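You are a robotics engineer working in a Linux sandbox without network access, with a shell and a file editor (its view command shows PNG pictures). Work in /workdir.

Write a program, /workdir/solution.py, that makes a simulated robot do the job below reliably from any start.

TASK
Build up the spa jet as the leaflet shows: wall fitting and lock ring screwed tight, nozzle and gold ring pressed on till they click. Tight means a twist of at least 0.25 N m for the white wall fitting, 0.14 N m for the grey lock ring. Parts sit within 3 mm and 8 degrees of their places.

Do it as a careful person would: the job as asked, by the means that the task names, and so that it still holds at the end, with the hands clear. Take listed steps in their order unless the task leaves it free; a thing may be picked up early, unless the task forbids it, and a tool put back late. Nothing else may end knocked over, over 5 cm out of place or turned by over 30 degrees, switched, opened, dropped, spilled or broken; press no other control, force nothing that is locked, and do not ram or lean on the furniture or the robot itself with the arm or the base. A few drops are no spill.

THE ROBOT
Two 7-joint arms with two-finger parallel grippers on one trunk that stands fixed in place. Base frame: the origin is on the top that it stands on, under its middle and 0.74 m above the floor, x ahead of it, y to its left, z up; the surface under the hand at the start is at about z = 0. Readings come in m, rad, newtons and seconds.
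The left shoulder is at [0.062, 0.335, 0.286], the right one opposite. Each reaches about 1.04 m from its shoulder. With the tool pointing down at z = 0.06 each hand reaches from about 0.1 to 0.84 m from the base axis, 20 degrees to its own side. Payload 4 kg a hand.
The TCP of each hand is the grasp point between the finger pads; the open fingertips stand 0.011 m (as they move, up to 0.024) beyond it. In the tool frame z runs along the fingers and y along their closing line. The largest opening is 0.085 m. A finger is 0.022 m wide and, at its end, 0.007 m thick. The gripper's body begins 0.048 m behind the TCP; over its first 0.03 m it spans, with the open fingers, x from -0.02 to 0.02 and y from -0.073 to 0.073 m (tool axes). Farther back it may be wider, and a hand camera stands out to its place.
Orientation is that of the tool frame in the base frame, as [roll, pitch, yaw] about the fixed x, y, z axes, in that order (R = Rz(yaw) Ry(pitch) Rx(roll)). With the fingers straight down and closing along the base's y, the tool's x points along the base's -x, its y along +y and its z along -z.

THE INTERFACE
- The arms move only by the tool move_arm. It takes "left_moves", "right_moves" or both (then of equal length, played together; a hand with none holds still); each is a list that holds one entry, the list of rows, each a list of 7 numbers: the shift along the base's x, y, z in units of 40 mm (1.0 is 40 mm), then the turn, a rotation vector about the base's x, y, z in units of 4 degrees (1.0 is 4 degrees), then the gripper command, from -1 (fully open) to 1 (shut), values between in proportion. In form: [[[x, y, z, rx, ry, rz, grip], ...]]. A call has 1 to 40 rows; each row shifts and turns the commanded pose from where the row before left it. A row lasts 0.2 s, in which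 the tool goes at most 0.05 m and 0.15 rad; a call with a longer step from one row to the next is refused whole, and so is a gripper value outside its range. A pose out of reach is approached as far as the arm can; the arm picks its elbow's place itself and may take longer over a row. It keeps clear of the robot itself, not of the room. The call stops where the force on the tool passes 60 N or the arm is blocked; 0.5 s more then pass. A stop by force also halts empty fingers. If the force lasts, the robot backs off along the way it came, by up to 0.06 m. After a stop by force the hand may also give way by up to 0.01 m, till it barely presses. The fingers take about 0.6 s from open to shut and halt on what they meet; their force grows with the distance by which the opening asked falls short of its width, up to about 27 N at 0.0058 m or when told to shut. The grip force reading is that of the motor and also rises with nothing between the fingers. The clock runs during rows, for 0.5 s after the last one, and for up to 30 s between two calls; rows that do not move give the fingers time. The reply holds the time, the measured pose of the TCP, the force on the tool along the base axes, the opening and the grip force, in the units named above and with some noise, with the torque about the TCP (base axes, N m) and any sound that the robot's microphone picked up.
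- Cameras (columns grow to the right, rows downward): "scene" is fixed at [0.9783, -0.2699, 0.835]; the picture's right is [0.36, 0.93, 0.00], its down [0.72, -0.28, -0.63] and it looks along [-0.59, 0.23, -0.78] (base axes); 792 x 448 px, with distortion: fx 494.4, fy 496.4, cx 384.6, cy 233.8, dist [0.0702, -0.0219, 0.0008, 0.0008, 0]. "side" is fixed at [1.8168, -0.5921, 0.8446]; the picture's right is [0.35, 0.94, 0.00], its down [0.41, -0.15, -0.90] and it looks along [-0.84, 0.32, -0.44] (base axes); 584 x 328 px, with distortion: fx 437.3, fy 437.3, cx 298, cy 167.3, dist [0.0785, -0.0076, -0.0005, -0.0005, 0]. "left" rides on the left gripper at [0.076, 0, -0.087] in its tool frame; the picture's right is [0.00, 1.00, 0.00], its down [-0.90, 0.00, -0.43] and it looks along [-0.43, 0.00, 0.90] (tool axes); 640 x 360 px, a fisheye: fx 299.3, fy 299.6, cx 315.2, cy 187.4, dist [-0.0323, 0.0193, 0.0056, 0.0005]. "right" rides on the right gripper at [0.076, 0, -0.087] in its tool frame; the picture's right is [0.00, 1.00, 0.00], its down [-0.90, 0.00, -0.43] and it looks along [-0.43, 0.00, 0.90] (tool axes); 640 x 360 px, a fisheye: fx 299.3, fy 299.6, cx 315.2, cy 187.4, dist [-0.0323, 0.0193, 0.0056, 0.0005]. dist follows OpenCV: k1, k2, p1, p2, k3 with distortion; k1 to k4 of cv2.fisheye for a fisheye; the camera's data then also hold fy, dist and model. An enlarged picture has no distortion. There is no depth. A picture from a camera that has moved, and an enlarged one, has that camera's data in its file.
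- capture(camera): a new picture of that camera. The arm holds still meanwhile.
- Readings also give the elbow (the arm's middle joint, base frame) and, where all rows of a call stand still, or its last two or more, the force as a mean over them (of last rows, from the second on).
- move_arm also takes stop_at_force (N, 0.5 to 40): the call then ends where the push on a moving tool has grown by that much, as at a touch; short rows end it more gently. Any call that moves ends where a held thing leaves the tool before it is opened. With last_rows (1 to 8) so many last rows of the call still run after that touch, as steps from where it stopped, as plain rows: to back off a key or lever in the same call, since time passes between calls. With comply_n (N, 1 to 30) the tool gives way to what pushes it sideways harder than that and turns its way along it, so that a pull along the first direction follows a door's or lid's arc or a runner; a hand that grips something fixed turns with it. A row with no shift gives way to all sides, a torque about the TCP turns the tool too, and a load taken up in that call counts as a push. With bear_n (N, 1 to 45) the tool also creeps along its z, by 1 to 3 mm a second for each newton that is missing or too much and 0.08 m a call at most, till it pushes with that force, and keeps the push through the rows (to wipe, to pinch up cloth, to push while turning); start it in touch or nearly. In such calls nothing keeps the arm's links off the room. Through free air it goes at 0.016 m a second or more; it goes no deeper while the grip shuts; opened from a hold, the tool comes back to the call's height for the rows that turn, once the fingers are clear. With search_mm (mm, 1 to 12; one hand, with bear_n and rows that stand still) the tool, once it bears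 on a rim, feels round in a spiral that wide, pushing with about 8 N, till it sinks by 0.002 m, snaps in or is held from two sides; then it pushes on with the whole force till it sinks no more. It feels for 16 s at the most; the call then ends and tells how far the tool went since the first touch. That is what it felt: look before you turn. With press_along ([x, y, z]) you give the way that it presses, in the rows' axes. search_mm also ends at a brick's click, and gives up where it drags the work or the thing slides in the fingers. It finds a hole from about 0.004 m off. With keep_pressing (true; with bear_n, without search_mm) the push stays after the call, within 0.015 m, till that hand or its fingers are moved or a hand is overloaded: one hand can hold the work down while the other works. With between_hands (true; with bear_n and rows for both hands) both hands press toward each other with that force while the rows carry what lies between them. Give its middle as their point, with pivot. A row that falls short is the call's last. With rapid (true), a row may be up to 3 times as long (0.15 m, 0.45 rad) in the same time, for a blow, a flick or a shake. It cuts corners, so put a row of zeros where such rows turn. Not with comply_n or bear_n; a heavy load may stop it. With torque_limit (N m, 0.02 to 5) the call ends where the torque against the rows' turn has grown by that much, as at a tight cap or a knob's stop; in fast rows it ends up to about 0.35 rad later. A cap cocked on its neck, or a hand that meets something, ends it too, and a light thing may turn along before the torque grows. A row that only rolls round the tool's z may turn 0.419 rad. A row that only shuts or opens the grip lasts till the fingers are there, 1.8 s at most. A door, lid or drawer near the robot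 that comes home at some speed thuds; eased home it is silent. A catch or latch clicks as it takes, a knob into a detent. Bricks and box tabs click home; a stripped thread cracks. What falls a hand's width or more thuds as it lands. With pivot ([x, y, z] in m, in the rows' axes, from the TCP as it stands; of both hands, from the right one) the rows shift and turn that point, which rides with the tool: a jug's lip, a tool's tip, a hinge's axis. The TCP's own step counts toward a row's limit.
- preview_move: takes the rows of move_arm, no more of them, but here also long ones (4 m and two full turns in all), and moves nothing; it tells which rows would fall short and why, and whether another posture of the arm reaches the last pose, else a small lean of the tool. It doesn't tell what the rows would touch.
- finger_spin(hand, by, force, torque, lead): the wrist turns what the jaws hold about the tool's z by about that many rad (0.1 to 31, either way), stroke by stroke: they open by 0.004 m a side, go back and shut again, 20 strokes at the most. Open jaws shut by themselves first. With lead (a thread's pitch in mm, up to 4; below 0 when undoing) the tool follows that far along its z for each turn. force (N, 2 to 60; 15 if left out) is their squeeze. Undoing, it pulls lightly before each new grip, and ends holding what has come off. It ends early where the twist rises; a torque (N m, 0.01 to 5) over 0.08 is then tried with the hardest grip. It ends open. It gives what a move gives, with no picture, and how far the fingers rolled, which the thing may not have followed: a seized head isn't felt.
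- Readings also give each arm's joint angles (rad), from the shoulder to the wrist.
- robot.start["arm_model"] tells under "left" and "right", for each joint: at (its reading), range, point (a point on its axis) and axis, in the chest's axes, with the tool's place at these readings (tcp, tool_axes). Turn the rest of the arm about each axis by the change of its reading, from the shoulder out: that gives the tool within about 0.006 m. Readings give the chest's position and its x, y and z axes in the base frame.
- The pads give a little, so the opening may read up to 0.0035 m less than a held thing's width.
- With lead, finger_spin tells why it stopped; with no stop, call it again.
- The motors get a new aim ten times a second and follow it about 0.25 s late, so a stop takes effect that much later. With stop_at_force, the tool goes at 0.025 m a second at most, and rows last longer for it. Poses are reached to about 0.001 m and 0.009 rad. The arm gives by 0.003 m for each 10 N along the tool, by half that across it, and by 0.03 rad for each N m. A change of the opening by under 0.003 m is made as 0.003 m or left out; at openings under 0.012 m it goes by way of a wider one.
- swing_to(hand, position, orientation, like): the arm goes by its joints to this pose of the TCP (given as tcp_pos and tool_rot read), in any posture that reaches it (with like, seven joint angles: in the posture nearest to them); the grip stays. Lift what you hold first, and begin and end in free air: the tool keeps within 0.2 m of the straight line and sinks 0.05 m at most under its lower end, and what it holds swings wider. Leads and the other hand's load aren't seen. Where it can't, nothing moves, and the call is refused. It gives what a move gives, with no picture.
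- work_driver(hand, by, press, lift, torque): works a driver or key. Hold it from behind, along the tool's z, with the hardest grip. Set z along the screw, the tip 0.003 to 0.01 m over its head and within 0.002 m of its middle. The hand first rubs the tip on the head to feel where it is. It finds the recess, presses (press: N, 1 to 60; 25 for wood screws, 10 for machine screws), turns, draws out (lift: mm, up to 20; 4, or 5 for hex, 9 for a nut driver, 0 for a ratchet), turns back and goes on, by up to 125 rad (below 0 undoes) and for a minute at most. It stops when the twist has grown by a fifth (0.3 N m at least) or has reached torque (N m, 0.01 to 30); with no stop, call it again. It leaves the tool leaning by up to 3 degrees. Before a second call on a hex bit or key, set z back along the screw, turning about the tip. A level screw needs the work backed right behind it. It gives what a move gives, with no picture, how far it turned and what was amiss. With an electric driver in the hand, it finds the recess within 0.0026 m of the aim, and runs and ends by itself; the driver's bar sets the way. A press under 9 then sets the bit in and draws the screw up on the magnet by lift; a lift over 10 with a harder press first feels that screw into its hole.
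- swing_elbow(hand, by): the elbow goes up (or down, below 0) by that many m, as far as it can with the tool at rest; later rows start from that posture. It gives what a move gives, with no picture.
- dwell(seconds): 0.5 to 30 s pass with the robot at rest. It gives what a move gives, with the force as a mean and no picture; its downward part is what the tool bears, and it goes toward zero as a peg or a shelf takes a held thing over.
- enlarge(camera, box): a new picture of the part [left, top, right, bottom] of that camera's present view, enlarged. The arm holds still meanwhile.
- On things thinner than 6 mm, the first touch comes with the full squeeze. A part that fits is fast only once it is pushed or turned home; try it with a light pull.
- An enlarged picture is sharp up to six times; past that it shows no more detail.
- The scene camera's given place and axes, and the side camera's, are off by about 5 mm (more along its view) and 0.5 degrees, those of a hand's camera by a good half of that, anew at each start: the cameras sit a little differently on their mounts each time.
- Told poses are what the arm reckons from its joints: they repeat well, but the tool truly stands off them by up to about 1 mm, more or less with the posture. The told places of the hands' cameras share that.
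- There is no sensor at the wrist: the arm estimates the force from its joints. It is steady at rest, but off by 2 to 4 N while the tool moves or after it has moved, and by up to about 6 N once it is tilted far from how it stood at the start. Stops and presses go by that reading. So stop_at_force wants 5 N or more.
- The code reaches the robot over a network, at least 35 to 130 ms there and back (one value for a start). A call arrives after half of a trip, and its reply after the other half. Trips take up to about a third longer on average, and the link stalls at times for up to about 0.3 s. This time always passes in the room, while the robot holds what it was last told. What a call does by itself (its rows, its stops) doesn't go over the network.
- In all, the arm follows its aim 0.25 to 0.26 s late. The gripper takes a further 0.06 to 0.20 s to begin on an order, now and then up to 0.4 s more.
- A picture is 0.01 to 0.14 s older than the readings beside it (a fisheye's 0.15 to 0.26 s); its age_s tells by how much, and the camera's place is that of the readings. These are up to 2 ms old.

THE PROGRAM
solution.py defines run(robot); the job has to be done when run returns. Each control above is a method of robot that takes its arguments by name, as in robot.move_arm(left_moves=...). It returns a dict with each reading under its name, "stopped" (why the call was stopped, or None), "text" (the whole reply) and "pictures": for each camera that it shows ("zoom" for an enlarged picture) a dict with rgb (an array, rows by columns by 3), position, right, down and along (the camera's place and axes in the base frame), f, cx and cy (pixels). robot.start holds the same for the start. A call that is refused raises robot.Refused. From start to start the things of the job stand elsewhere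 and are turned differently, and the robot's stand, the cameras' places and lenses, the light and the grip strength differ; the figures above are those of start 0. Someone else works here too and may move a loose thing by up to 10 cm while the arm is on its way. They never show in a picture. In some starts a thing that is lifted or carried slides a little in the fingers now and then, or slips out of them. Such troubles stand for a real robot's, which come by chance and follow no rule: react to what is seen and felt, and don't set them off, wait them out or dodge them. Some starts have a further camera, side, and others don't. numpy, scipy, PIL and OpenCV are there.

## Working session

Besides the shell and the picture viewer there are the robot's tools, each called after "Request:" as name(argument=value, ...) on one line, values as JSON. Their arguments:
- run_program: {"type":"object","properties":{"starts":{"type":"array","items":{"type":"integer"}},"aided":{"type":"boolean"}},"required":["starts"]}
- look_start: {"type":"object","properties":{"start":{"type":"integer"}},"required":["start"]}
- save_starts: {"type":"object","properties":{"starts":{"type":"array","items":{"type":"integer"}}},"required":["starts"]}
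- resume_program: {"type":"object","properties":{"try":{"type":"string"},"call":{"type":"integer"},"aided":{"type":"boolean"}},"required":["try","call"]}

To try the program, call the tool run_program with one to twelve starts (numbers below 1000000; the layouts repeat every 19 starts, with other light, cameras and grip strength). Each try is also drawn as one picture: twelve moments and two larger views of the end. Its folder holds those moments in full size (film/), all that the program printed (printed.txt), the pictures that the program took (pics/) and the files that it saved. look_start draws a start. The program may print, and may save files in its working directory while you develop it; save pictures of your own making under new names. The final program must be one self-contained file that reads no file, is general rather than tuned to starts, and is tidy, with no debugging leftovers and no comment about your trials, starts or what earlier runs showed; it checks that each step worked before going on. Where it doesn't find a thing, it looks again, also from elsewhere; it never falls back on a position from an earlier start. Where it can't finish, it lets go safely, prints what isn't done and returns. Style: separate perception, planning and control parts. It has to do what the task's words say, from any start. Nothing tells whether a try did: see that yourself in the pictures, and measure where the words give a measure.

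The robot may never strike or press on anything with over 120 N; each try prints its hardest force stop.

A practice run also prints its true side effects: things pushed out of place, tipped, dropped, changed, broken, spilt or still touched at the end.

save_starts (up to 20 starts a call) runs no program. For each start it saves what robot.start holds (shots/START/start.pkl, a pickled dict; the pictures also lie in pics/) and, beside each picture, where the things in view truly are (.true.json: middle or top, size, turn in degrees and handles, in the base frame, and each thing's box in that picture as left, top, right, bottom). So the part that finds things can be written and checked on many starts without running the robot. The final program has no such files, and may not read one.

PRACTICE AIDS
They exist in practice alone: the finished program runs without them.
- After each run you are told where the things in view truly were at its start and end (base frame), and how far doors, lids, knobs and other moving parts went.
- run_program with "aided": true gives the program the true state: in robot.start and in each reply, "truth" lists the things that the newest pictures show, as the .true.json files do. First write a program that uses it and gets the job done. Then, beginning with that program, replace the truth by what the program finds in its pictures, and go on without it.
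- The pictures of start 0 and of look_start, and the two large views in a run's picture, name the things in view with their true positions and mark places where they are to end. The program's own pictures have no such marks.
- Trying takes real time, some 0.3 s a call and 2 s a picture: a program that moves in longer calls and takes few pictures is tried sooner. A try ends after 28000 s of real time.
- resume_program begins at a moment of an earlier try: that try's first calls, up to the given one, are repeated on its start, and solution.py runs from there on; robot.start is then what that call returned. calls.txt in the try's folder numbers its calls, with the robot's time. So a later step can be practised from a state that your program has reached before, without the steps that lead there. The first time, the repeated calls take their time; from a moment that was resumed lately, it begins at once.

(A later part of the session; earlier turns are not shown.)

```bash
cd /workdir; sed -n 288,318p src/f_job.py; cat src/e_control.py
```

```text
        if touched:
            arm.move(shifted(arm.pose, (fingertip_reach(width) - fingertip_reach(arm.opening) + 0.2 * MM) * UP))

    def grip(self, arm, thing, width):
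        """Closes the jaws on a part and measures how it sits in them."""
        name = thing.name
        arm.set_opening(0.0)
        arm.send(arm.still_rows(1))
        if abs(arm.opening - width) > (0.006 if name == "nozzle" else 0.004):
            raise Trouble(f"the jaws did not close on the {name} as expected")
        thing = between_pads(thing, arm.jaws)
        gauge = self.gauge_on(arm, thing)
        guesses = [between_pads(guess, arm.jaws) for guess in [thing, *gauge.search([thing], 0.002)]]
        seen, quality = gauge.measure(guesses, lambda _: held_freedoms(name, arm.axes, 1.5, 0.3, 2))
        if quality < POOR_FIT:
            raise Trouble(f"the {name} does not sit well in the fingers")
        arm.held, arm.held_quality = arm.in_tool(seen), quality

    def measure_held(self, arm, gauge):
        """Measures again how a part sits in the fingers, as it may have slid or tipped in them."""
        thing, axes = arm.in_base(arm.held), arm.axes
        seen, quality = gauge.choose([thing], held_freedoms(thing.name, axes, 0.7, 0.3, 2))
        pads = arm.position + 0.8 * fingertip_reach(arm.opening) * axes[:, 2]
        changes = lattice([0, -6, 6, -14, 14, -24, 24], [0, 2, 4, 6, 9, 12])
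        guesses = [thing.turned(tip * DEG * axes[:, 1], pads).shifted(-drop * MM * UP) for tip, drop in changes]
        if quality < 0.9 * arm.held_quality:
            seen, quality = gauge.choose(guesses, held_freedoms(thing.name, axes, 0.7, 1.2, 4), np.abs(changes) @ [0.002, 0.01])
        if quality < 0.75 * arm.held_quality:
            guesses = [between_pads(guess, arm.jaws) for guess in gauge.search(guesses, 0.006, 6)]
            other = gauge.measure(guesses, lambda _: held_freedoms(thing.name, axes, 3, 2, 5))
            seen, quality = other if other[1] > quality + 0.05 else (seen, quality)


# ======================================================================================
# Control
# ======================================================================================

JAW_STEP = 0.0032
PARKING = ((0.42, 0.3, 0.78, 65), (0.52, 0.3, 0.72, 65), (0.42, 0.36, 0.7, 50), (0.55, 0.36, 0.68, 80))


class Arm:
    """Moves one arm through tool poses, takes its camera's pictures and keeps its newest readings."""

    def __init__(self, robot, hand, readings):
        self.robot, self.hand, self.readings = robot, hand, readings
        self.grip, self.mount, self.parked = -1.0, np.zeros(6), False
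        self.held = self.held_quality = self.dropped = self.body_axis = None
        self.sounds = ""

    def read(self, name):
        return np.array(self.readings[f"{self.hand}_{name}"])

    @property
    def position(self):
        return self.read("tcp_pos")

    @property
    def axes(self):
        return Rotation.from_euler("xyz", self.read("tool_rot")).as_matrix()

    @property
    def pose(self):
        axes = self.axes
        yaw = math.atan2(-axes[0, 1], axes[1, 1])
        return np.array([*self.position, yaw, math.atan2(axes[:, 2] @ heading(yaw), -axes[2, 2])])

    @property
    def posture(self):
        return self.read("joint angles")

    @property
    def opening(self):
        return float(self.read("gripper_width"))

    @property
    def tip_height(self):
        return self.position[2] + fingertip_reach(self.opening) * self.axes[2, 2]

    def call(self, control, **arguments):
        try:
            reply = getattr(self.robot, control)(**arguments)
        except self.robot.Refused as refusal:
            raise Trouble(f"{control} was refused: {refusal}") from None
        self.readings.update({key: value for key, value in reply.items() if key.startswith(HANDS)})
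        self.sounds += f" {reply.get('heard', '')}"
        return reply

    def send(self, rows, **options):
        return self.call("move_arm", **{f"{self.hand}_moves": [np.array(rows, float).tolist()]}, **options)

    def still_rows(self, count):
        return count * [[0, 0, 0, 0, 0, 0, self.grip]]

    def rows_through(self, poses, speed):
        """Rows that lead from where the tool is through the poses, turning the short way, at a speed in m/s."""
        rows, position, axes, last = [], self.position, self.axes, self.pose
        for pose in poses:
            leg = np.append(pose[:3] - last[:3], wrap(pose[3:] - last[3:]))
            count = math.ceil(max(np.linalg.norm(leg[:3]) / (0.2 * speed), math.hypot(*leg[3:]) / 0.135))
            if np.abs(leg).max() < 1e-4 and rows:
                continue
            for share in np.linspace(0, 1, max(count, 1) + 1)[1:]:
                step = last + share * leg
                step_axes = tool_axes(*step[3:])
                rotation = Rotation.from_matrix(step_axes @ axes.T).as_rotvec()
                rows.append([*((step[:3] - position) / 0.04), *(rotation / (4 * DEG)), self.grip])
                position, axes = step[:3], step_axes
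            last = pose
        return rows

    def move(self, *poses, speed=0.2, settle=1, **options):
        """Goes through the poses. Tells whether it ended on a touch that was asked for."""
        self.parked = False
        for _ in range(3):
            rows = self.rows_through(poses, speed) + self.still_rows(settle)
            for first in range(0, len(rows), 40):
                stopped = self.send(rows[first:first + 40], **options)["stopped"]
                if stopped and "left the tool" in stopped:
                    self.send(self.still_rows(2))
                    self.check_hold()
                    break
                self.check_hold()
                if stopped and "stop_at_force" in options:
                    return True
                if stopped:
                    raise Trouble(stopped)
            poses, miss = poses[-1:], np.linalg.norm(self.position - poses[-1][:3])
            if miss < 0.004 or "stop_at_force" in options:
                return False
            if miss > 0.03:
                break
        raise Trouble(f"the {self.hand} arm fell short")

    def move_exactly(self, pose, tolerance=0.3 * MM):
        for _ in range(4):
            self.move(pose, speed=0.06)
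            if np.linalg.norm((self.position - pose[:3]) * [1, 1, 0.5]) < tolerance:
                break

    def feel_down(self, distance, force=5):
        """Goes slowly down till it touches, by the distance at most. Tells whether it touched."""
        return self.move(shifted(self.pose, -distance * UP), speed=0.008, settle=0, stop_at_force=force)

    def push_down(self, force):
        """Pushes on what is just under the tool with up to a force, and takes the strain off again."""
        depth = 0.008 + force * ARM_GIVE
        aim = self.position[2] - depth
        if not self.feel_down(depth, force):
            self.send([[0, 0, (self.position[2] - aim) / 0.04, 0, 0, 0, self.grip]])

    def rise_to(self, height, speed=0.08):
        """Goes straight up till the fingertips are at a height."""
        if height > self.tip_height:
            self.move(shifted(self.pose, (height - self.tip_height) * UP), speed=speed, settle=2)

    def set_opening(self, opening):
        self.grip = float(np.clip(1 - 2 * opening / FULL_OPENING, -1, 1))
        self.held = None
        self.send(self.still_rows(1))

    def ease_jaws(self, first, last):
        """Goes from one opening to another in small steps, so that the pads don't flick a light part away."""
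        for opening in np.linspace(first, last, int(abs(last - first) / JAW_STEP) + 1)[1:]:
            self.set_opening(opening)

    def release(self, opening):
        """Takes the squeeze off bit by bit, and opens the jaws."""
        if self.grip == 1 and self.opening > 0.003:
            self.ease_jaws(self.opening - 0.0076, min(opening, self.opening + 0.0054))
        self.set_opening(opening)

    def check_hold(self):
        if self.held is not None and self.opening < 0.003:
            self.dropped, self.held = self.in_base(self.held), None
            raise Trouble(f"the {self.dropped.name} slipped out of the fingers")

    def in_tool(self, thing):
        return thing.moved(self.axes.T, -self.axes.T @ self.position)

    def in_base(self, thing):
        return thing.moved(self.axes, self.position)

    @property
    def jaws(self):
        return Jaws(self.position, self.axes, self.opening)

    def enlarged(self, point, radius):
        """An enlarged picture of what lies within the radius of a point."""
        camera = dict(self.robot.start["pictures"][self.hand])
        right, down, along = (self.axes @ CAMERA_AXES).T
        camera.update(position=self.position + self.axes @ CAMERA_IN_TOOL, right=right, down=down, along=along)
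        view = View(camera, self.mount)
        half = max(45.0, radius * view.pixels_per_metre(point))
        centre = np.clip(view.project(point), 30, view.size - 30)
        box = [*np.maximum(centre - half, 0), *np.minimum(centre + half, view.size)]
        return self.call("enlarge", camera=self.hand, box=[int(edge) for edge in box])["pictures"]["zoom"]

    def gauge(self, point, radius, others=()):
        return Gauge(View(self.enlarged(point, radius), self.mount), self.jaws, others)


class Bench:
    """Both arms at the table. One works at a time, and the other waits high up on its own side."""

    def __init__(self, robot):
        readings = dict(robot.start)
        self.robot, self.scene = robot, Scene()
        self.planner = Planner(robot.start, self.scene)
        self.arms = [Arm(robot, hand, readings) for hand in HANDS]

    def other(self, arm):
        return self.arms[1 - self.arms.index(arm)]

    @property
    def calibrated(self):
        return [arm for arm in self.arms if arm.body_axis is not None]

    def balls_of(self, arm):
        return self.planner.robot_balls(arm.hand, arm.posture, arm.opening)

    def view(self, picture, arm=None):
        """A picture with its kinds of surface told apart."""
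        robot = np.vstack([MAST_BALLS, *map(self.balls_of, self.arms)])
        return View(picture, arm.mount).classify(robot, arm.jaws) if arm else View(picture).classify(robot)

    def picture(self, camera):
        return self.robot.capture(camera=camera)["pictures"][camera]

    def capture(self, arm=None):
        return self.view(self.picture(arm.hand if arm else "scene"), arm)

    def route(self, arm, goals, ignore=(), penalties=0.0, opening=None, alone=False):
        balls = hand_balls(arm.opening if opening is None else opening)
        if arm.held is not None:
            balls = np.vstack([balls, arm.held.balls])
        other = self.other(arm)
        in_the_way = self.planner.chains[other.hand].column_balls() if alone else self.balls_of(other)
        return self.planner.best_route(arm.hand, arm.posture, arm.pose, goals, balls, in_the_way, ignore, penalties)

    def follow(self, arm, route):
        """Goes as far as the goal's first pose, and gives all the goal's poses."""
        legs = zip(route.poses[:4], route.poses[1:5])
        poses = [pose for start, end in legs for pose in ([(start + end) / 2, end] if abs(end[3] - start[3]) > 3 else [end])]
        arm.move(*poses, speed=0.2 if arm.held is None else 0.15, settle=2)
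        return route.poses[4:]

    def park(self, arm):
        """Takes an arm out of the way, and leaves it in a plain posture."""
        if arm.parked:
            return
        side = 1 if arm.hand == "left" else -1
        poses = np.array([[x, side * y, z, side * yaw * DEG, (lean if yaw < 90 else -lean) * DEG]
                          for x, y, z, lean in PARKING for yaw in (0, 25, -25, 130, 155, 180, 205)])
        route = self.route(arm, poses[:, None])
        if route is not None:
            self.follow(arm, route)
        unwound = (route is None or winding(arm.posture) > 0) and self.unwind(arm, poses)
        if route is None and not unwound:
            raise OutOfReach(f"the {arm.hand} arm can't get out of the way")
        arm.parked = True

    def swing(self, arm, posture):
        """Swings an arm to the tool pose of a posture. Tells whether the robot has taken that very posture."""
        position, axes = (value[0] for value in self.planner.chains[arm.hand].forward(posture)[:2])
        stopped = arm.call("swing_to", hand=arm.hand, position=position.tolist(), like=posture.tolist(),
                           orientation=Rotation.from_matrix(axes).as_euler("xyz").tolist())["stopped"]
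        if stopped:
            raise Trouble(stopped)
        return np.abs(arm.posture - posture).max() < 0.5

    def unwind(self, arm, poses):
        """Swings an arm into a plain posture at one of the poses. Tells whether it got there.

        The steps are short, so that the robot has little reason to pick a way of its own.
        """
        for _ in range(3):
            steps = self.planner.unwinding(arm.hand, arm.posture, poses, self.balls_of(self.other(arm)))
            if steps is None:
                break
            if all(self.swing(arm, posture) for posture in steps):
                return True
        return False

    def go(self, arms, goals, opening=None, **options):
        """Takes the best placed of the arms to one of the goals. Gives that arm, the goal's poses and its number."""
        for arm in arms:
            if (opening or 0) > arm.opening + 0.002 and self.planner.hand_room(arm.pose[None], hand_balls(opening), ())[0] < 0:
                self.park(arm)
        if len(arms) > 1:
            routes = {arm: self.route(arm, goals, opening=opening, alone=not self.other(arm).parked, **options) for arm in arms}
            arms = sorted((arm for arm in arms if routes[arm]), key=lambda arm: routes[arm].cost + 0.3 * arm.parked)
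        for arm in arms:
            self.park(self.other(arm))
            route = self.route(arm, goals, opening=opening, **options)
            if route is not None:
                if arm.held is None and opening is not None and abs(opening - arm.opening) > 0.002:
                    arm.set_opening(opening)
                return arm, self.follow(arm, route), route.choice
        raise OutOfReach("there is no safe route")
```

```bash
cd /workdir; cat dev/e16.py; cat dev/hook.py; for s in 314 316 311; do echo == $s; grep -n -B8 -A3 -E "fell short|no safe route" runs/045_start$s/log.txt | cut -c1-170 | head -50; done
```

```text
# experiment: drop each part once over the body, a little off its axis
_insert0=Builder.insert; _done=set(); _rng=[]
def _insert(self,arm):
    name=arm.held.name
    if not _rng: _rng.append(np.random.default_rng(int(abs(self.scene.body[0])*1e7)))
    _log('#### HELD',name)
    if name not in _done and (name!='nozzle' or _rng[0].random()<0.3):
        _done.add(name); off=_rng[0].uniform(0.003,0.018)*heading(_rng[0].uniform(0,7))
        self.bench.go([arm],[[pose_at(arm.body_axis+off+(self.scene.stack_top+0.018)*UP,yaw,upright_lean(arm.held),arm.held.foot)] for yaw in YAWS])
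        t=arm.in_base(arm.held); arm.set_opening(min(0.085,arm.opening+0.012)); _log('#### DROP',name,_mm(t.middle),'body',_mm(arm.body_axis[:2]))
        arm.send(arm.still_rows(2)); arm.rise_to(arm.tip_height+0.03); raise Trouble('slipped')
    return _insert0(self,arm)
Builder.insert=_insert
_build0=Builder.build
def _build(B):
    try: _build0(B)
    except Trouble as e: _log('#### FATAL',e); raise
Builder.build=_build
_print=print
def print(*a,**k):
    if k or not str(a[0]).startswith('Setback'): _print(*a,**k)


# ---- dev hook: logging only
import pickle,time,traceback,functools
_L=open('log.txt','w'); _S=dict(t=0,truth={},n=0,calls=0,depth=0); _PICS=[]
_N={'black gasket':'gasket','red ball seat':'seat','silver eyeball':'eyeball','blue nozzle':'nozzle','white wall fitting':'fitting','grey lock ring':'lock','gold face ring':'gold'}
def _log(*a): print(f"{_S['t']:6.1f} #{_S['calls']}",*a,file=_L,flush=True)
def _mm(v): return '['+' '.join(f'{x*1e3:.1f}' for x in v)+']'
def _th(t):
    if t is None: return 'None'
    T=_S['truth'].get(t.name); s=f"{t.name} foot{_mm(t.foot)} tilt{t.tilt/DEG:.1f}"
    return s+(f" err{_mm(t.middle-T['centre'])} ttilt{T['tilt']}" if T else '')
class _R:
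    def __init__(s,r): s._r=r; s.start=r.start; s.Refused=r.Refused
    def __getattr__(s,k):
        f=getattr(s._r,k)
        def g(**a):
            r=f(**a); _S['calls']+=1; _S['t']=r.get('time_s',_S['t'])
            if k in('capture','enlarge'): _S['truth']={_N.get(t['name']):t for t in r.get('truth',[])}
            ex={x:v for x,v in r.items() if not x.startswith(('left_','right_','chest')) and x not in('text','truth','pictures','time_s','stopped','arm_model','taken') and 'joints allow' not in x and not x.startswith(('hardest','stops so')) and not x.startswith('stopped') and k not in('capture','enlarge')}
            opt={x:round(v,2) for x,v in a.items() if x in('bear_n','search_mm','torque','by') or x=='stop_at_force' and v>10}
            if ex or opt or (r.get('stopped') and 'changed by as much' not in r['stopped']):
                h='left' if 'left_moves' in a or a.get('hand')=='left' else 'right'
                _log('    ',k,opt,'p',_mm(r[h+'_tcp_pos']),'F',r.get(h+'_contact_force'),'w',r[h+'_gripper_width'],('touch' if 'changed by as much' in (r.get('stopped') or '') else r.get('stopped') or '')[:140],ex)
            return r
        return g
def _wrap(cls,name,after=None,before=None):
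    f=getattr(cls,name)
    @functools.wraps(f)
    def g(self,*a,**k):
        if before: _log(name,before(self,*a,**k))
        try: r=f(self,*a,**k)
        except Trouble as e:
            if not hasattr(e,'seen'): e.seen=1; _log('  !!',name,type(e).__name__,e)
            raise
        if after: _log(' ',name,after(self,r,*a,**k))
        return r
    setattr(cls,name,g)
def _keep(g,r,tag):
    import os
    os.makedirs('g',exist_ok=True)
    if not hasattr(g,'_id'): _S['n']+=1; g._id=_S['n']; cv2.imwrite(f"g/{g._id}.jpg",g.view.rgb[...,::-1],[1,95])
    v=g.view; _PICS.append(dict(id=g._id,t=_S['t'],eye=v.eye,axes=v.axes,focal=v.focal,centre=v.centre,jaws=(g.jaws.tcp,g.jaws.axes,g.jaws.opening),others=[(o.name,o.foot,o.axis) for o in g.others],thing=(r[0].name,r[0].foot,r[0].axis),q=r[1],tag=tag)); return f"g{g._id}/{len(_PICS)-1}"
_in=[0]
_m0=Gauge.measure; _s0=Gauge.settle
def _measure(self,*a,**k):
    _in[0]+=1; r=_m0(self,*a,**k); _in[0]-=1; tag=_keep(self,r,'m')
    if r[0].name!='body' or r[1]<0.7: _log('   measure',tag,_th(r[0]),f'q{r[1]:.2f}')
    return r
def _settle(self,*a,**k):
    r=_s0(self,*a,**k)
    if not _in[0]:
        import sys; c=sys._getframe(1).f_code.co_name
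        tag=_keep(self,r,'s')
        if c!='<genexpr>': _log('   settle',tag,_th(r[0]),f'q{r[1]:.2f}','moved',_mm(r[0].foot-a[0].foot))
    return r
_c0=Gauge.choose
def _choose(self,*a,**k):
    _in[0]+=1; r=_c0(self,*a,**k); _in[0]-=1; tag=_keep(self,r,'c')
    _log(f'   choose{len(a[0])}',tag,_th(r[0]),f'q{r[1]:.2f}','moved',_mm(r[0].foot-a[0][0].foot))
    return r
Gauge.measure=_measure; Gauge.choose=_choose
_wrap(Finder,'survey',lambda s,r:f"body{np.round(s.scene.body,3)} "+' '.join(n+_mm(t.middle[:2]) for n,t in s.scene.things.items()))
_wrap(Finder,'overview',lambda s,r:len(r))
_wrap(Finder,'calibrate',lambda s,r,a:f"{a.hand} {_mm(a.mount)} {_mm(a.body_axis)}")
_wrap(Finder,'hover',lambda s,r,p,d,y:f"{r.hand} {_mm(p[:2])} {d} yaw{r.pose[3]/DEG:.0f} lean{r.pose[4]/DEG:.0f}")
_wrap(Finder,'locate'); _wrap(Bench,'park'); _wrap(Arm,'move'); _wrap(Handler,'confirm')
_wrap(Handler,'pick',lambda s,r,t:f"{r[0].hand} yaw{r[1].pose[3]/DEG:.0f} lean{r[1].pose[4]/DEG:.0f} w{r[0].opening*1e3:.1f} held{_mm(r[0].held.foot)} lean_up{upright_lean(r[0].held)/DEG:.1f}")
_wrap(Handler,'set_down',lambda s,r,a,t=0:f"{_mm(a.position)} yaw{a.pose[3]/DEG:.0f} lean{a.pose[4]/DEG:.0f}")
_wrap(Arm,'feel_down',lambda s,r,*a,**k:f"touch={r} "+(f"foot{_mm(s.in_base(s.held).foot)}" if s.held else f"tips{(s.position[2]-fingertip_reach(s.opening))*1e3:.1f}"))
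_wrap(Builder,'add',None,lambda s,n:'=========== '+n)
_wrap(Builder,'insert',lambda s,r,a:f"axis{_mm(a.body_axis)} q{np.round(a.posture,1)}")
_wrap(Bench,'unwind',lambda s,r,a,p:f"{a.hand} {r} {np.round(a.posture,1)}",lambda s,a,p:f"{a.hand} {np.round(a.posture,1)}")
_b0=Planner.best_route
def _best(self,*a):
    r=_b0(self,*a)
    if r is None and len(a[4])>len(hand_balls(0.05)): _S['n']+=1; pickle.dump((a,{k:v for k,v in vars(self.scene).items() if k not in('things','stack')},[(t.name,t.foot,t.axis,t.doubt) for t in self.scene.things.values()],list(self.scene.stack)),open(f"noroute{_S['n']}.pkl",'wb'))
    return r
Planner.best_route=_best
_wrap(Builder,'look_on_body',lambda s,r,*a,**k:f"{r[0].hand} {_th(r[1])}")
for _n in('centre','press','screw','align'): _wrap(Builder,_n)
_wrap(Handler,'shove',lambda s,r,t:_th(t)); _wrap(Handler,'come_down'); _wrap(Handler,'take_off',None,lambda s,a,t:_th(t)); _wrap(Handler,'grip'); _wrap(Arm,'check_hold')
_run=run
def run(robot):
    try: _run(_R(robot))
    except Exception: _log('CRASH',traceback.format_exc()[-700:]); print('CRASH')
    _log('END'); pickle.dump(_PICS,open('fits.pkl','wb'))
== 314
10- 103.5 #47    measure g10/9 nozzle foot[173.2 109.1 8.7] tilt91.2 err[-8.1 97.5 0.4] ttilt92 q0.44
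11- 103.5 #47   !! confirm Trouble the nozzle has been moved
12- 103.5 #47 add =========== nozzle
13- 107.9 #49   hover right [188.6 118.1] 0.075 yaw-150 lean-0
14- 110.7 #51   hover right [200.4 36.1] 0.075 yaw-150 lean0
15- 110.7 #53    measure g11/10 nozzle foot[192.6 5.1 10.2] tilt97.9 err[0.3 0.5 -0.1] ttilt98 q0.79
16- 110.7 #53    measure g11/11 nozzle foot[194.4 6.8 14.7] tilt98.4 err[2.2 2.2 4.2] ttilt98 q0.88
17- 119.7 #56    measure g12/12 nozzle foot[192.6 5.8 10.3] tilt97.5 err[0.4 1.2 0.1] ttilt98 q0.87
18: 126.0 #61   !! move Trouble the right arm fell short
19- 130.4 #65 add =========== nozzle
20- 134.6 #67   hover right [196.3 21.5] 0.075 yaw-120 lean0
21- 134.6 #69    measure g13/13 nozzle foot[192.6 5.2 10.1] tilt96.3 err[0.4 0.7 0.2] ttilt98 q0.77
== 316
14- 111.6 #62   set_down [531.2 -278.1 87.7] yaw-120 lean-45
15- 115.9 #64   hover right [545.5 -255.0] 0.075 yaw-120 lean0
16- 115.9 #66    measure g14/13 nozzle foot[545.5 -254.6 0.2] tilt0.0 err[0.5 -1.6 0.2] ttilt0 q0.81
17- 120.0 #69    measure g15/14 nozzle foot[545.8 -254.6 0.4] tilt0.0 err[0.8 -1.6 0.4] ttilt0 q0.86
18- 123.8 #73    measure g16/15 nozzle foot[545.7 -254.5 0.6] tilt0.0 err[0.7 -1.5 0.6] ttilt0 q0.87
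19- 125.6 #76    measure g17/16 nozzle foot[545.7 -254.7 0.6] tilt1.3 err[0.1 -1.7 0.6] ttilt1 q0.89
20- 127.1 #77   pick right yaw270 lean0 w12.0 held[-0.2 -0.4 50.8] lean_up-0.2
21- 127.1 #77 #### HELD nozzle
22: 127.1 #77   !! add OutOfReach there is no safe route
23- 134.3 #80    choose1 g19/17 nozzle foot[545.4 -255.6 30.6] tilt1.1 err[0.4 -1.2 0.6] ttilt1 q0.89 moved [0.0 -0.8 0.2]
24- 137.9 #82   feel_down touch=True foot[544.9 -255.9 0.5]
25- 145.8 #88   set_down [544.6 -254.6 102.6] yaw0 lean-0
== 311
94- 421.4 #218    measure g33/46 fitting foot[244.1 -111.1 27.1] tilt57.4 err[-65.3 -57.1 -69.5] ttilt1 q0.46
95- 421.4 #218    measure g33/47 fitting foot[255.9 -107.6 15.4] tilt57.9 err[-53.4 -53.8 -81.4] ttilt1 q0.41
96- 421.4 #218    measure g33/48 fitting foot[231.4 -107.1 58.8] tilt59.5 err[-77.6 -53.3 -38.3] ttilt1 q0.48
97- 441.0 #219   hover right [257.5 -123.6] 0.075 yaw-180 lean0
98- 441.0 #221    measure g34/49 fitting foot[306.8 -119.9 46.5] tilt119.2 err[-31.8 -61.5 -68.0] ttilt1 q0.29
99- 441.0 #221    measure g34/50 fitting foot[283.2 -104.6 35.0] tilt121.0 err[-26.2 -47.6 -80.0] ttilt1 q0.30
100- 441.0 #221    measure g34/51 fitting foot[284.5 -101.8 73.6] tilt105.5 err[-22.7 -47.9 -37.0] ttilt1 q0.48
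101- 454.9 #222   hover right [280.5 -114.9] 0.075 yaw-150 lean-0
102: 462.3 #226   !! move Trouble the right arm fell short
103- 462.3 #226 add =========== fitting
104: 466.3 #227   !! move Trouble the right arm fell short
105- 466.3 #227 add =========== fitting
106- 468.5 #228   hover right [251.0 -52.1] 0.075 yaw150 lean-0
107- 468.5 #230    measure g35/52 fitting foot[250.3 -43.3 47.1] tilt121.8 err[-68.9 6.7 -62.0] ttilt0 q0.25
```

```bash
cd /workdir; sed -n 52,68p runs/045_start314/calls.txt | cut -c1-260; sed -n 1,45p runs/045_start314/log.txt | cut -c1-170; echo; sed -n 220,230p runs/045_start311/calls.txt | cut -c1-260; grep -c "fell short" runs/04[0-4]*/log.txt | grep -v ":0"
```

```text
52 110.8 s capture
53 111.0 s enlarge
54 116.3 s move_arm
55 119.7 s move_arm
56 119.8 s enlarge
57 121.9 s move_arm
58 123.0 s move_arm
59 124.0 s move_arm
60 125.0 s move_arm
61 126.0 s move_arm
62 126.8 s move_arm
63 128.2 s move_arm
64 129.4 s move_arm
65 130.4 s move_arm
66 132.2 s move_arm
67 134.6 s move_arm
68 134.7 s capture
  29.0 #11   overview 4
  29.0 #11   survey body[ 0.333 -0.145  4.712] seat[307.5 -328.4] nozzle[185.5 119.8] gold[212.7 -109.5] gasket[266.8 176.1] fitting[370.1 151.8] lock[454.2 -218.0] eyeba
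  57.7 #24   calibrate left [-1.4 -1.3 7.4 -1.6 -4.9 -2.3] [334.1 -149.6 0.0]
  64.5 #25 unwind left [ 2.  -0.8  0.5  1.2  1.2  1.5 -0.4]
  72.5 #29   unwind left True [ 0.1 -0.2 -0.2  1.1  0.5  1.6 -0.6]
  91.6 #41   calibrate right [-2.9 0.1 0.2 -2.1 -3.7 -0.8] [334.5 -149.9 0.0]
  91.6 #41 add =========== nozzle
  96.0 #42   hover right [185.5 119.8] 0.075 yaw90 lean0
  96.0 #44    measure g9/8 nozzle foot[173.9 109.7 8.6] tilt90.7 err[0.6 0.1 -0.6] ttilt90 q0.89
 103.5 #47    measure g10/9 nozzle foot[173.2 109.1 8.7] tilt91.2 err[-8.1 97.5 0.4] ttilt92 q0.44
 103.5 #47   !! confirm Trouble the nozzle has been moved
 103.5 #47 add =========== nozzle
 107.9 #49   hover right [188.6 118.1] 0.075 yaw-150 lean-0
 110.7 #51   hover right [200.4 36.1] 0.075 yaw-150 lean0
 110.7 #53    measure g11/10 nozzle foot[192.6 5.1 10.2] tilt97.9 err[0.3 0.5 -0.1] ttilt98 q0.79
 110.7 #53    measure g11/11 nozzle foot[194.4 6.8 14.7] tilt98.4 err[2.2 2.2 4.2] ttilt98 q0.88
 119.7 #56    measure g12/12 nozzle foot[192.6 5.8 10.3] tilt97.5 err[0.4 1.2 0.1] ttilt98 q0.87
 126.0 #61   !! move Trouble the right arm fell short
 130.4 #65 add =========== nozzle
 134.6 #67   hover right [196.3 21.5] 0.075 yaw-120 lean0
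 134.6 #69    measure g13/13 nozzle foot[192.6 5.2 10.1] tilt96.3 err[0.4 0.7 0.2] ttilt98 q0.77
 134.6 #69    measure g13/14 nozzle foot[192.5 5.2 10.6] tilt100.7 err[0.3 0.5 -0.6] ttilt98 q0.84
 142.5 #72    measure g14/15 nozzle foot[192.7 5.3 10.6] tilt97.6 err[0.6 0.7 0.4] ttilt98 q0.85
 148.9 #78    measure g15/16 nozzle foot[193.1 7.1 10.5] tilt97.2 err[0.9 2.5 0.4] ttilt98 q0.86
 151.1 #81    measure g16/17 nozzle foot[193.1 5.1 11.3] tilt98.7 err[0.8 0.5 -0.3] ttilt99 q0.85
 153.8 #83   pick right yaw257 lean41 w11.6 held[-18.4 0.6 39.1] lean_up-58.7
 160.7 #85    choose1 g17/18 nozzle foot[465.9 -404.5 29.7] tilt0.8 err[0.7 -0.5 0.7] ttilt1 q0.93 moved [0.4 -0.1 -0.1]
 164.4 #87   feel_down touch=True foot[465.4 -405.2 0.8]
 172.1 #93   set_down [464.9 -439.4 82.2] yaw-90 lean-59
 177.0 #95   hover right [465.2 -405.2] 0.075 yaw-90 lean-0
 177.0 #97    measure g18/19 nozzle foot[465.3 -404.7 0.1] tilt0.0 err[0.3 0.3 0.1] ttilt0 q0.86
 181.3 #100    measure g19/20 nozzle foot[465.0 -404.7 0.1] tilt0.0 err[-0.0 0.3 0.1] ttilt0 q0.86
 185.3 #104    measure g20/21 nozzle foot[465.3 -404.7 0.1] tilt0.0 err[0.3 0.3 0.1] ttilt0 q0.88
 187.6 #107    measure g21/22 nozzle foot[465.1 -405.0 -0.0] tilt0.9 err[0.4 0.1 -0.0] ttilt1 q0.89
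 189.4 #108   pick right yaw270 lean0 w12.0 held[-0.4 0.2 51.6] lean_up-0.4
 189.4 #108 #### HELD nozzle
 193.3 #110    choose1 g22/23 nozzle foot[333.6 -149.5 104.7] tilt1.0 err[0.9 0.4 -0.3] ttilt1 q0.75 moved [0.2 0.2 -0.2]
 193.3 #110    choose42 g22/24 nozzle foot[333.6 -149.9 103.9] tilt1.1 err[0.9 -0.1 -1.1] ttilt1 q0.77 moved [0.2 -0.2 -1.0]
 193.3 #110    choose9 g22/25 body foot[334.9 -150.2 0.2] tilt0.0 q0.76 moved [0.3 -0.3 0.2]
 204.9 #118   feel_down touch=True foot[335.6 -150.3 58.5]
 204.9 #118   insert axis[334.9 -150.2 0.2] q[ 0.2  0.4 -0.5  2.2  0.3  0.6  0.6]
 207.9 #119      move_arm {'stop_at_force': 24} p [334.4 -149.2 104.5] F [-1.1, 0.1, 1.6] w 0.0116 touch {'heard': 'snap'}
 207.9 #119   feel_down touch=True foot[335.0 -149.8 51.9]
 213.7 #124 add =========== gasket
 219.1 #126   hover right [266.8 176.1] 0.075 yaw-90 lean0

220 441.1 s capture
221 441.3 s enlarge
222 454.9 s move_arm
223 455.0 s capture
224 459.9 s move_arm
225 461.1 s move_arm
226 462.3 s move_arm
227 466.3 s move_arm
228 468.5 s move_arm
229 468.6 s capture
230 468.8 s enlarge
runs/040_start105/log.txt:1
runs/044_start304/log.txt:1
```

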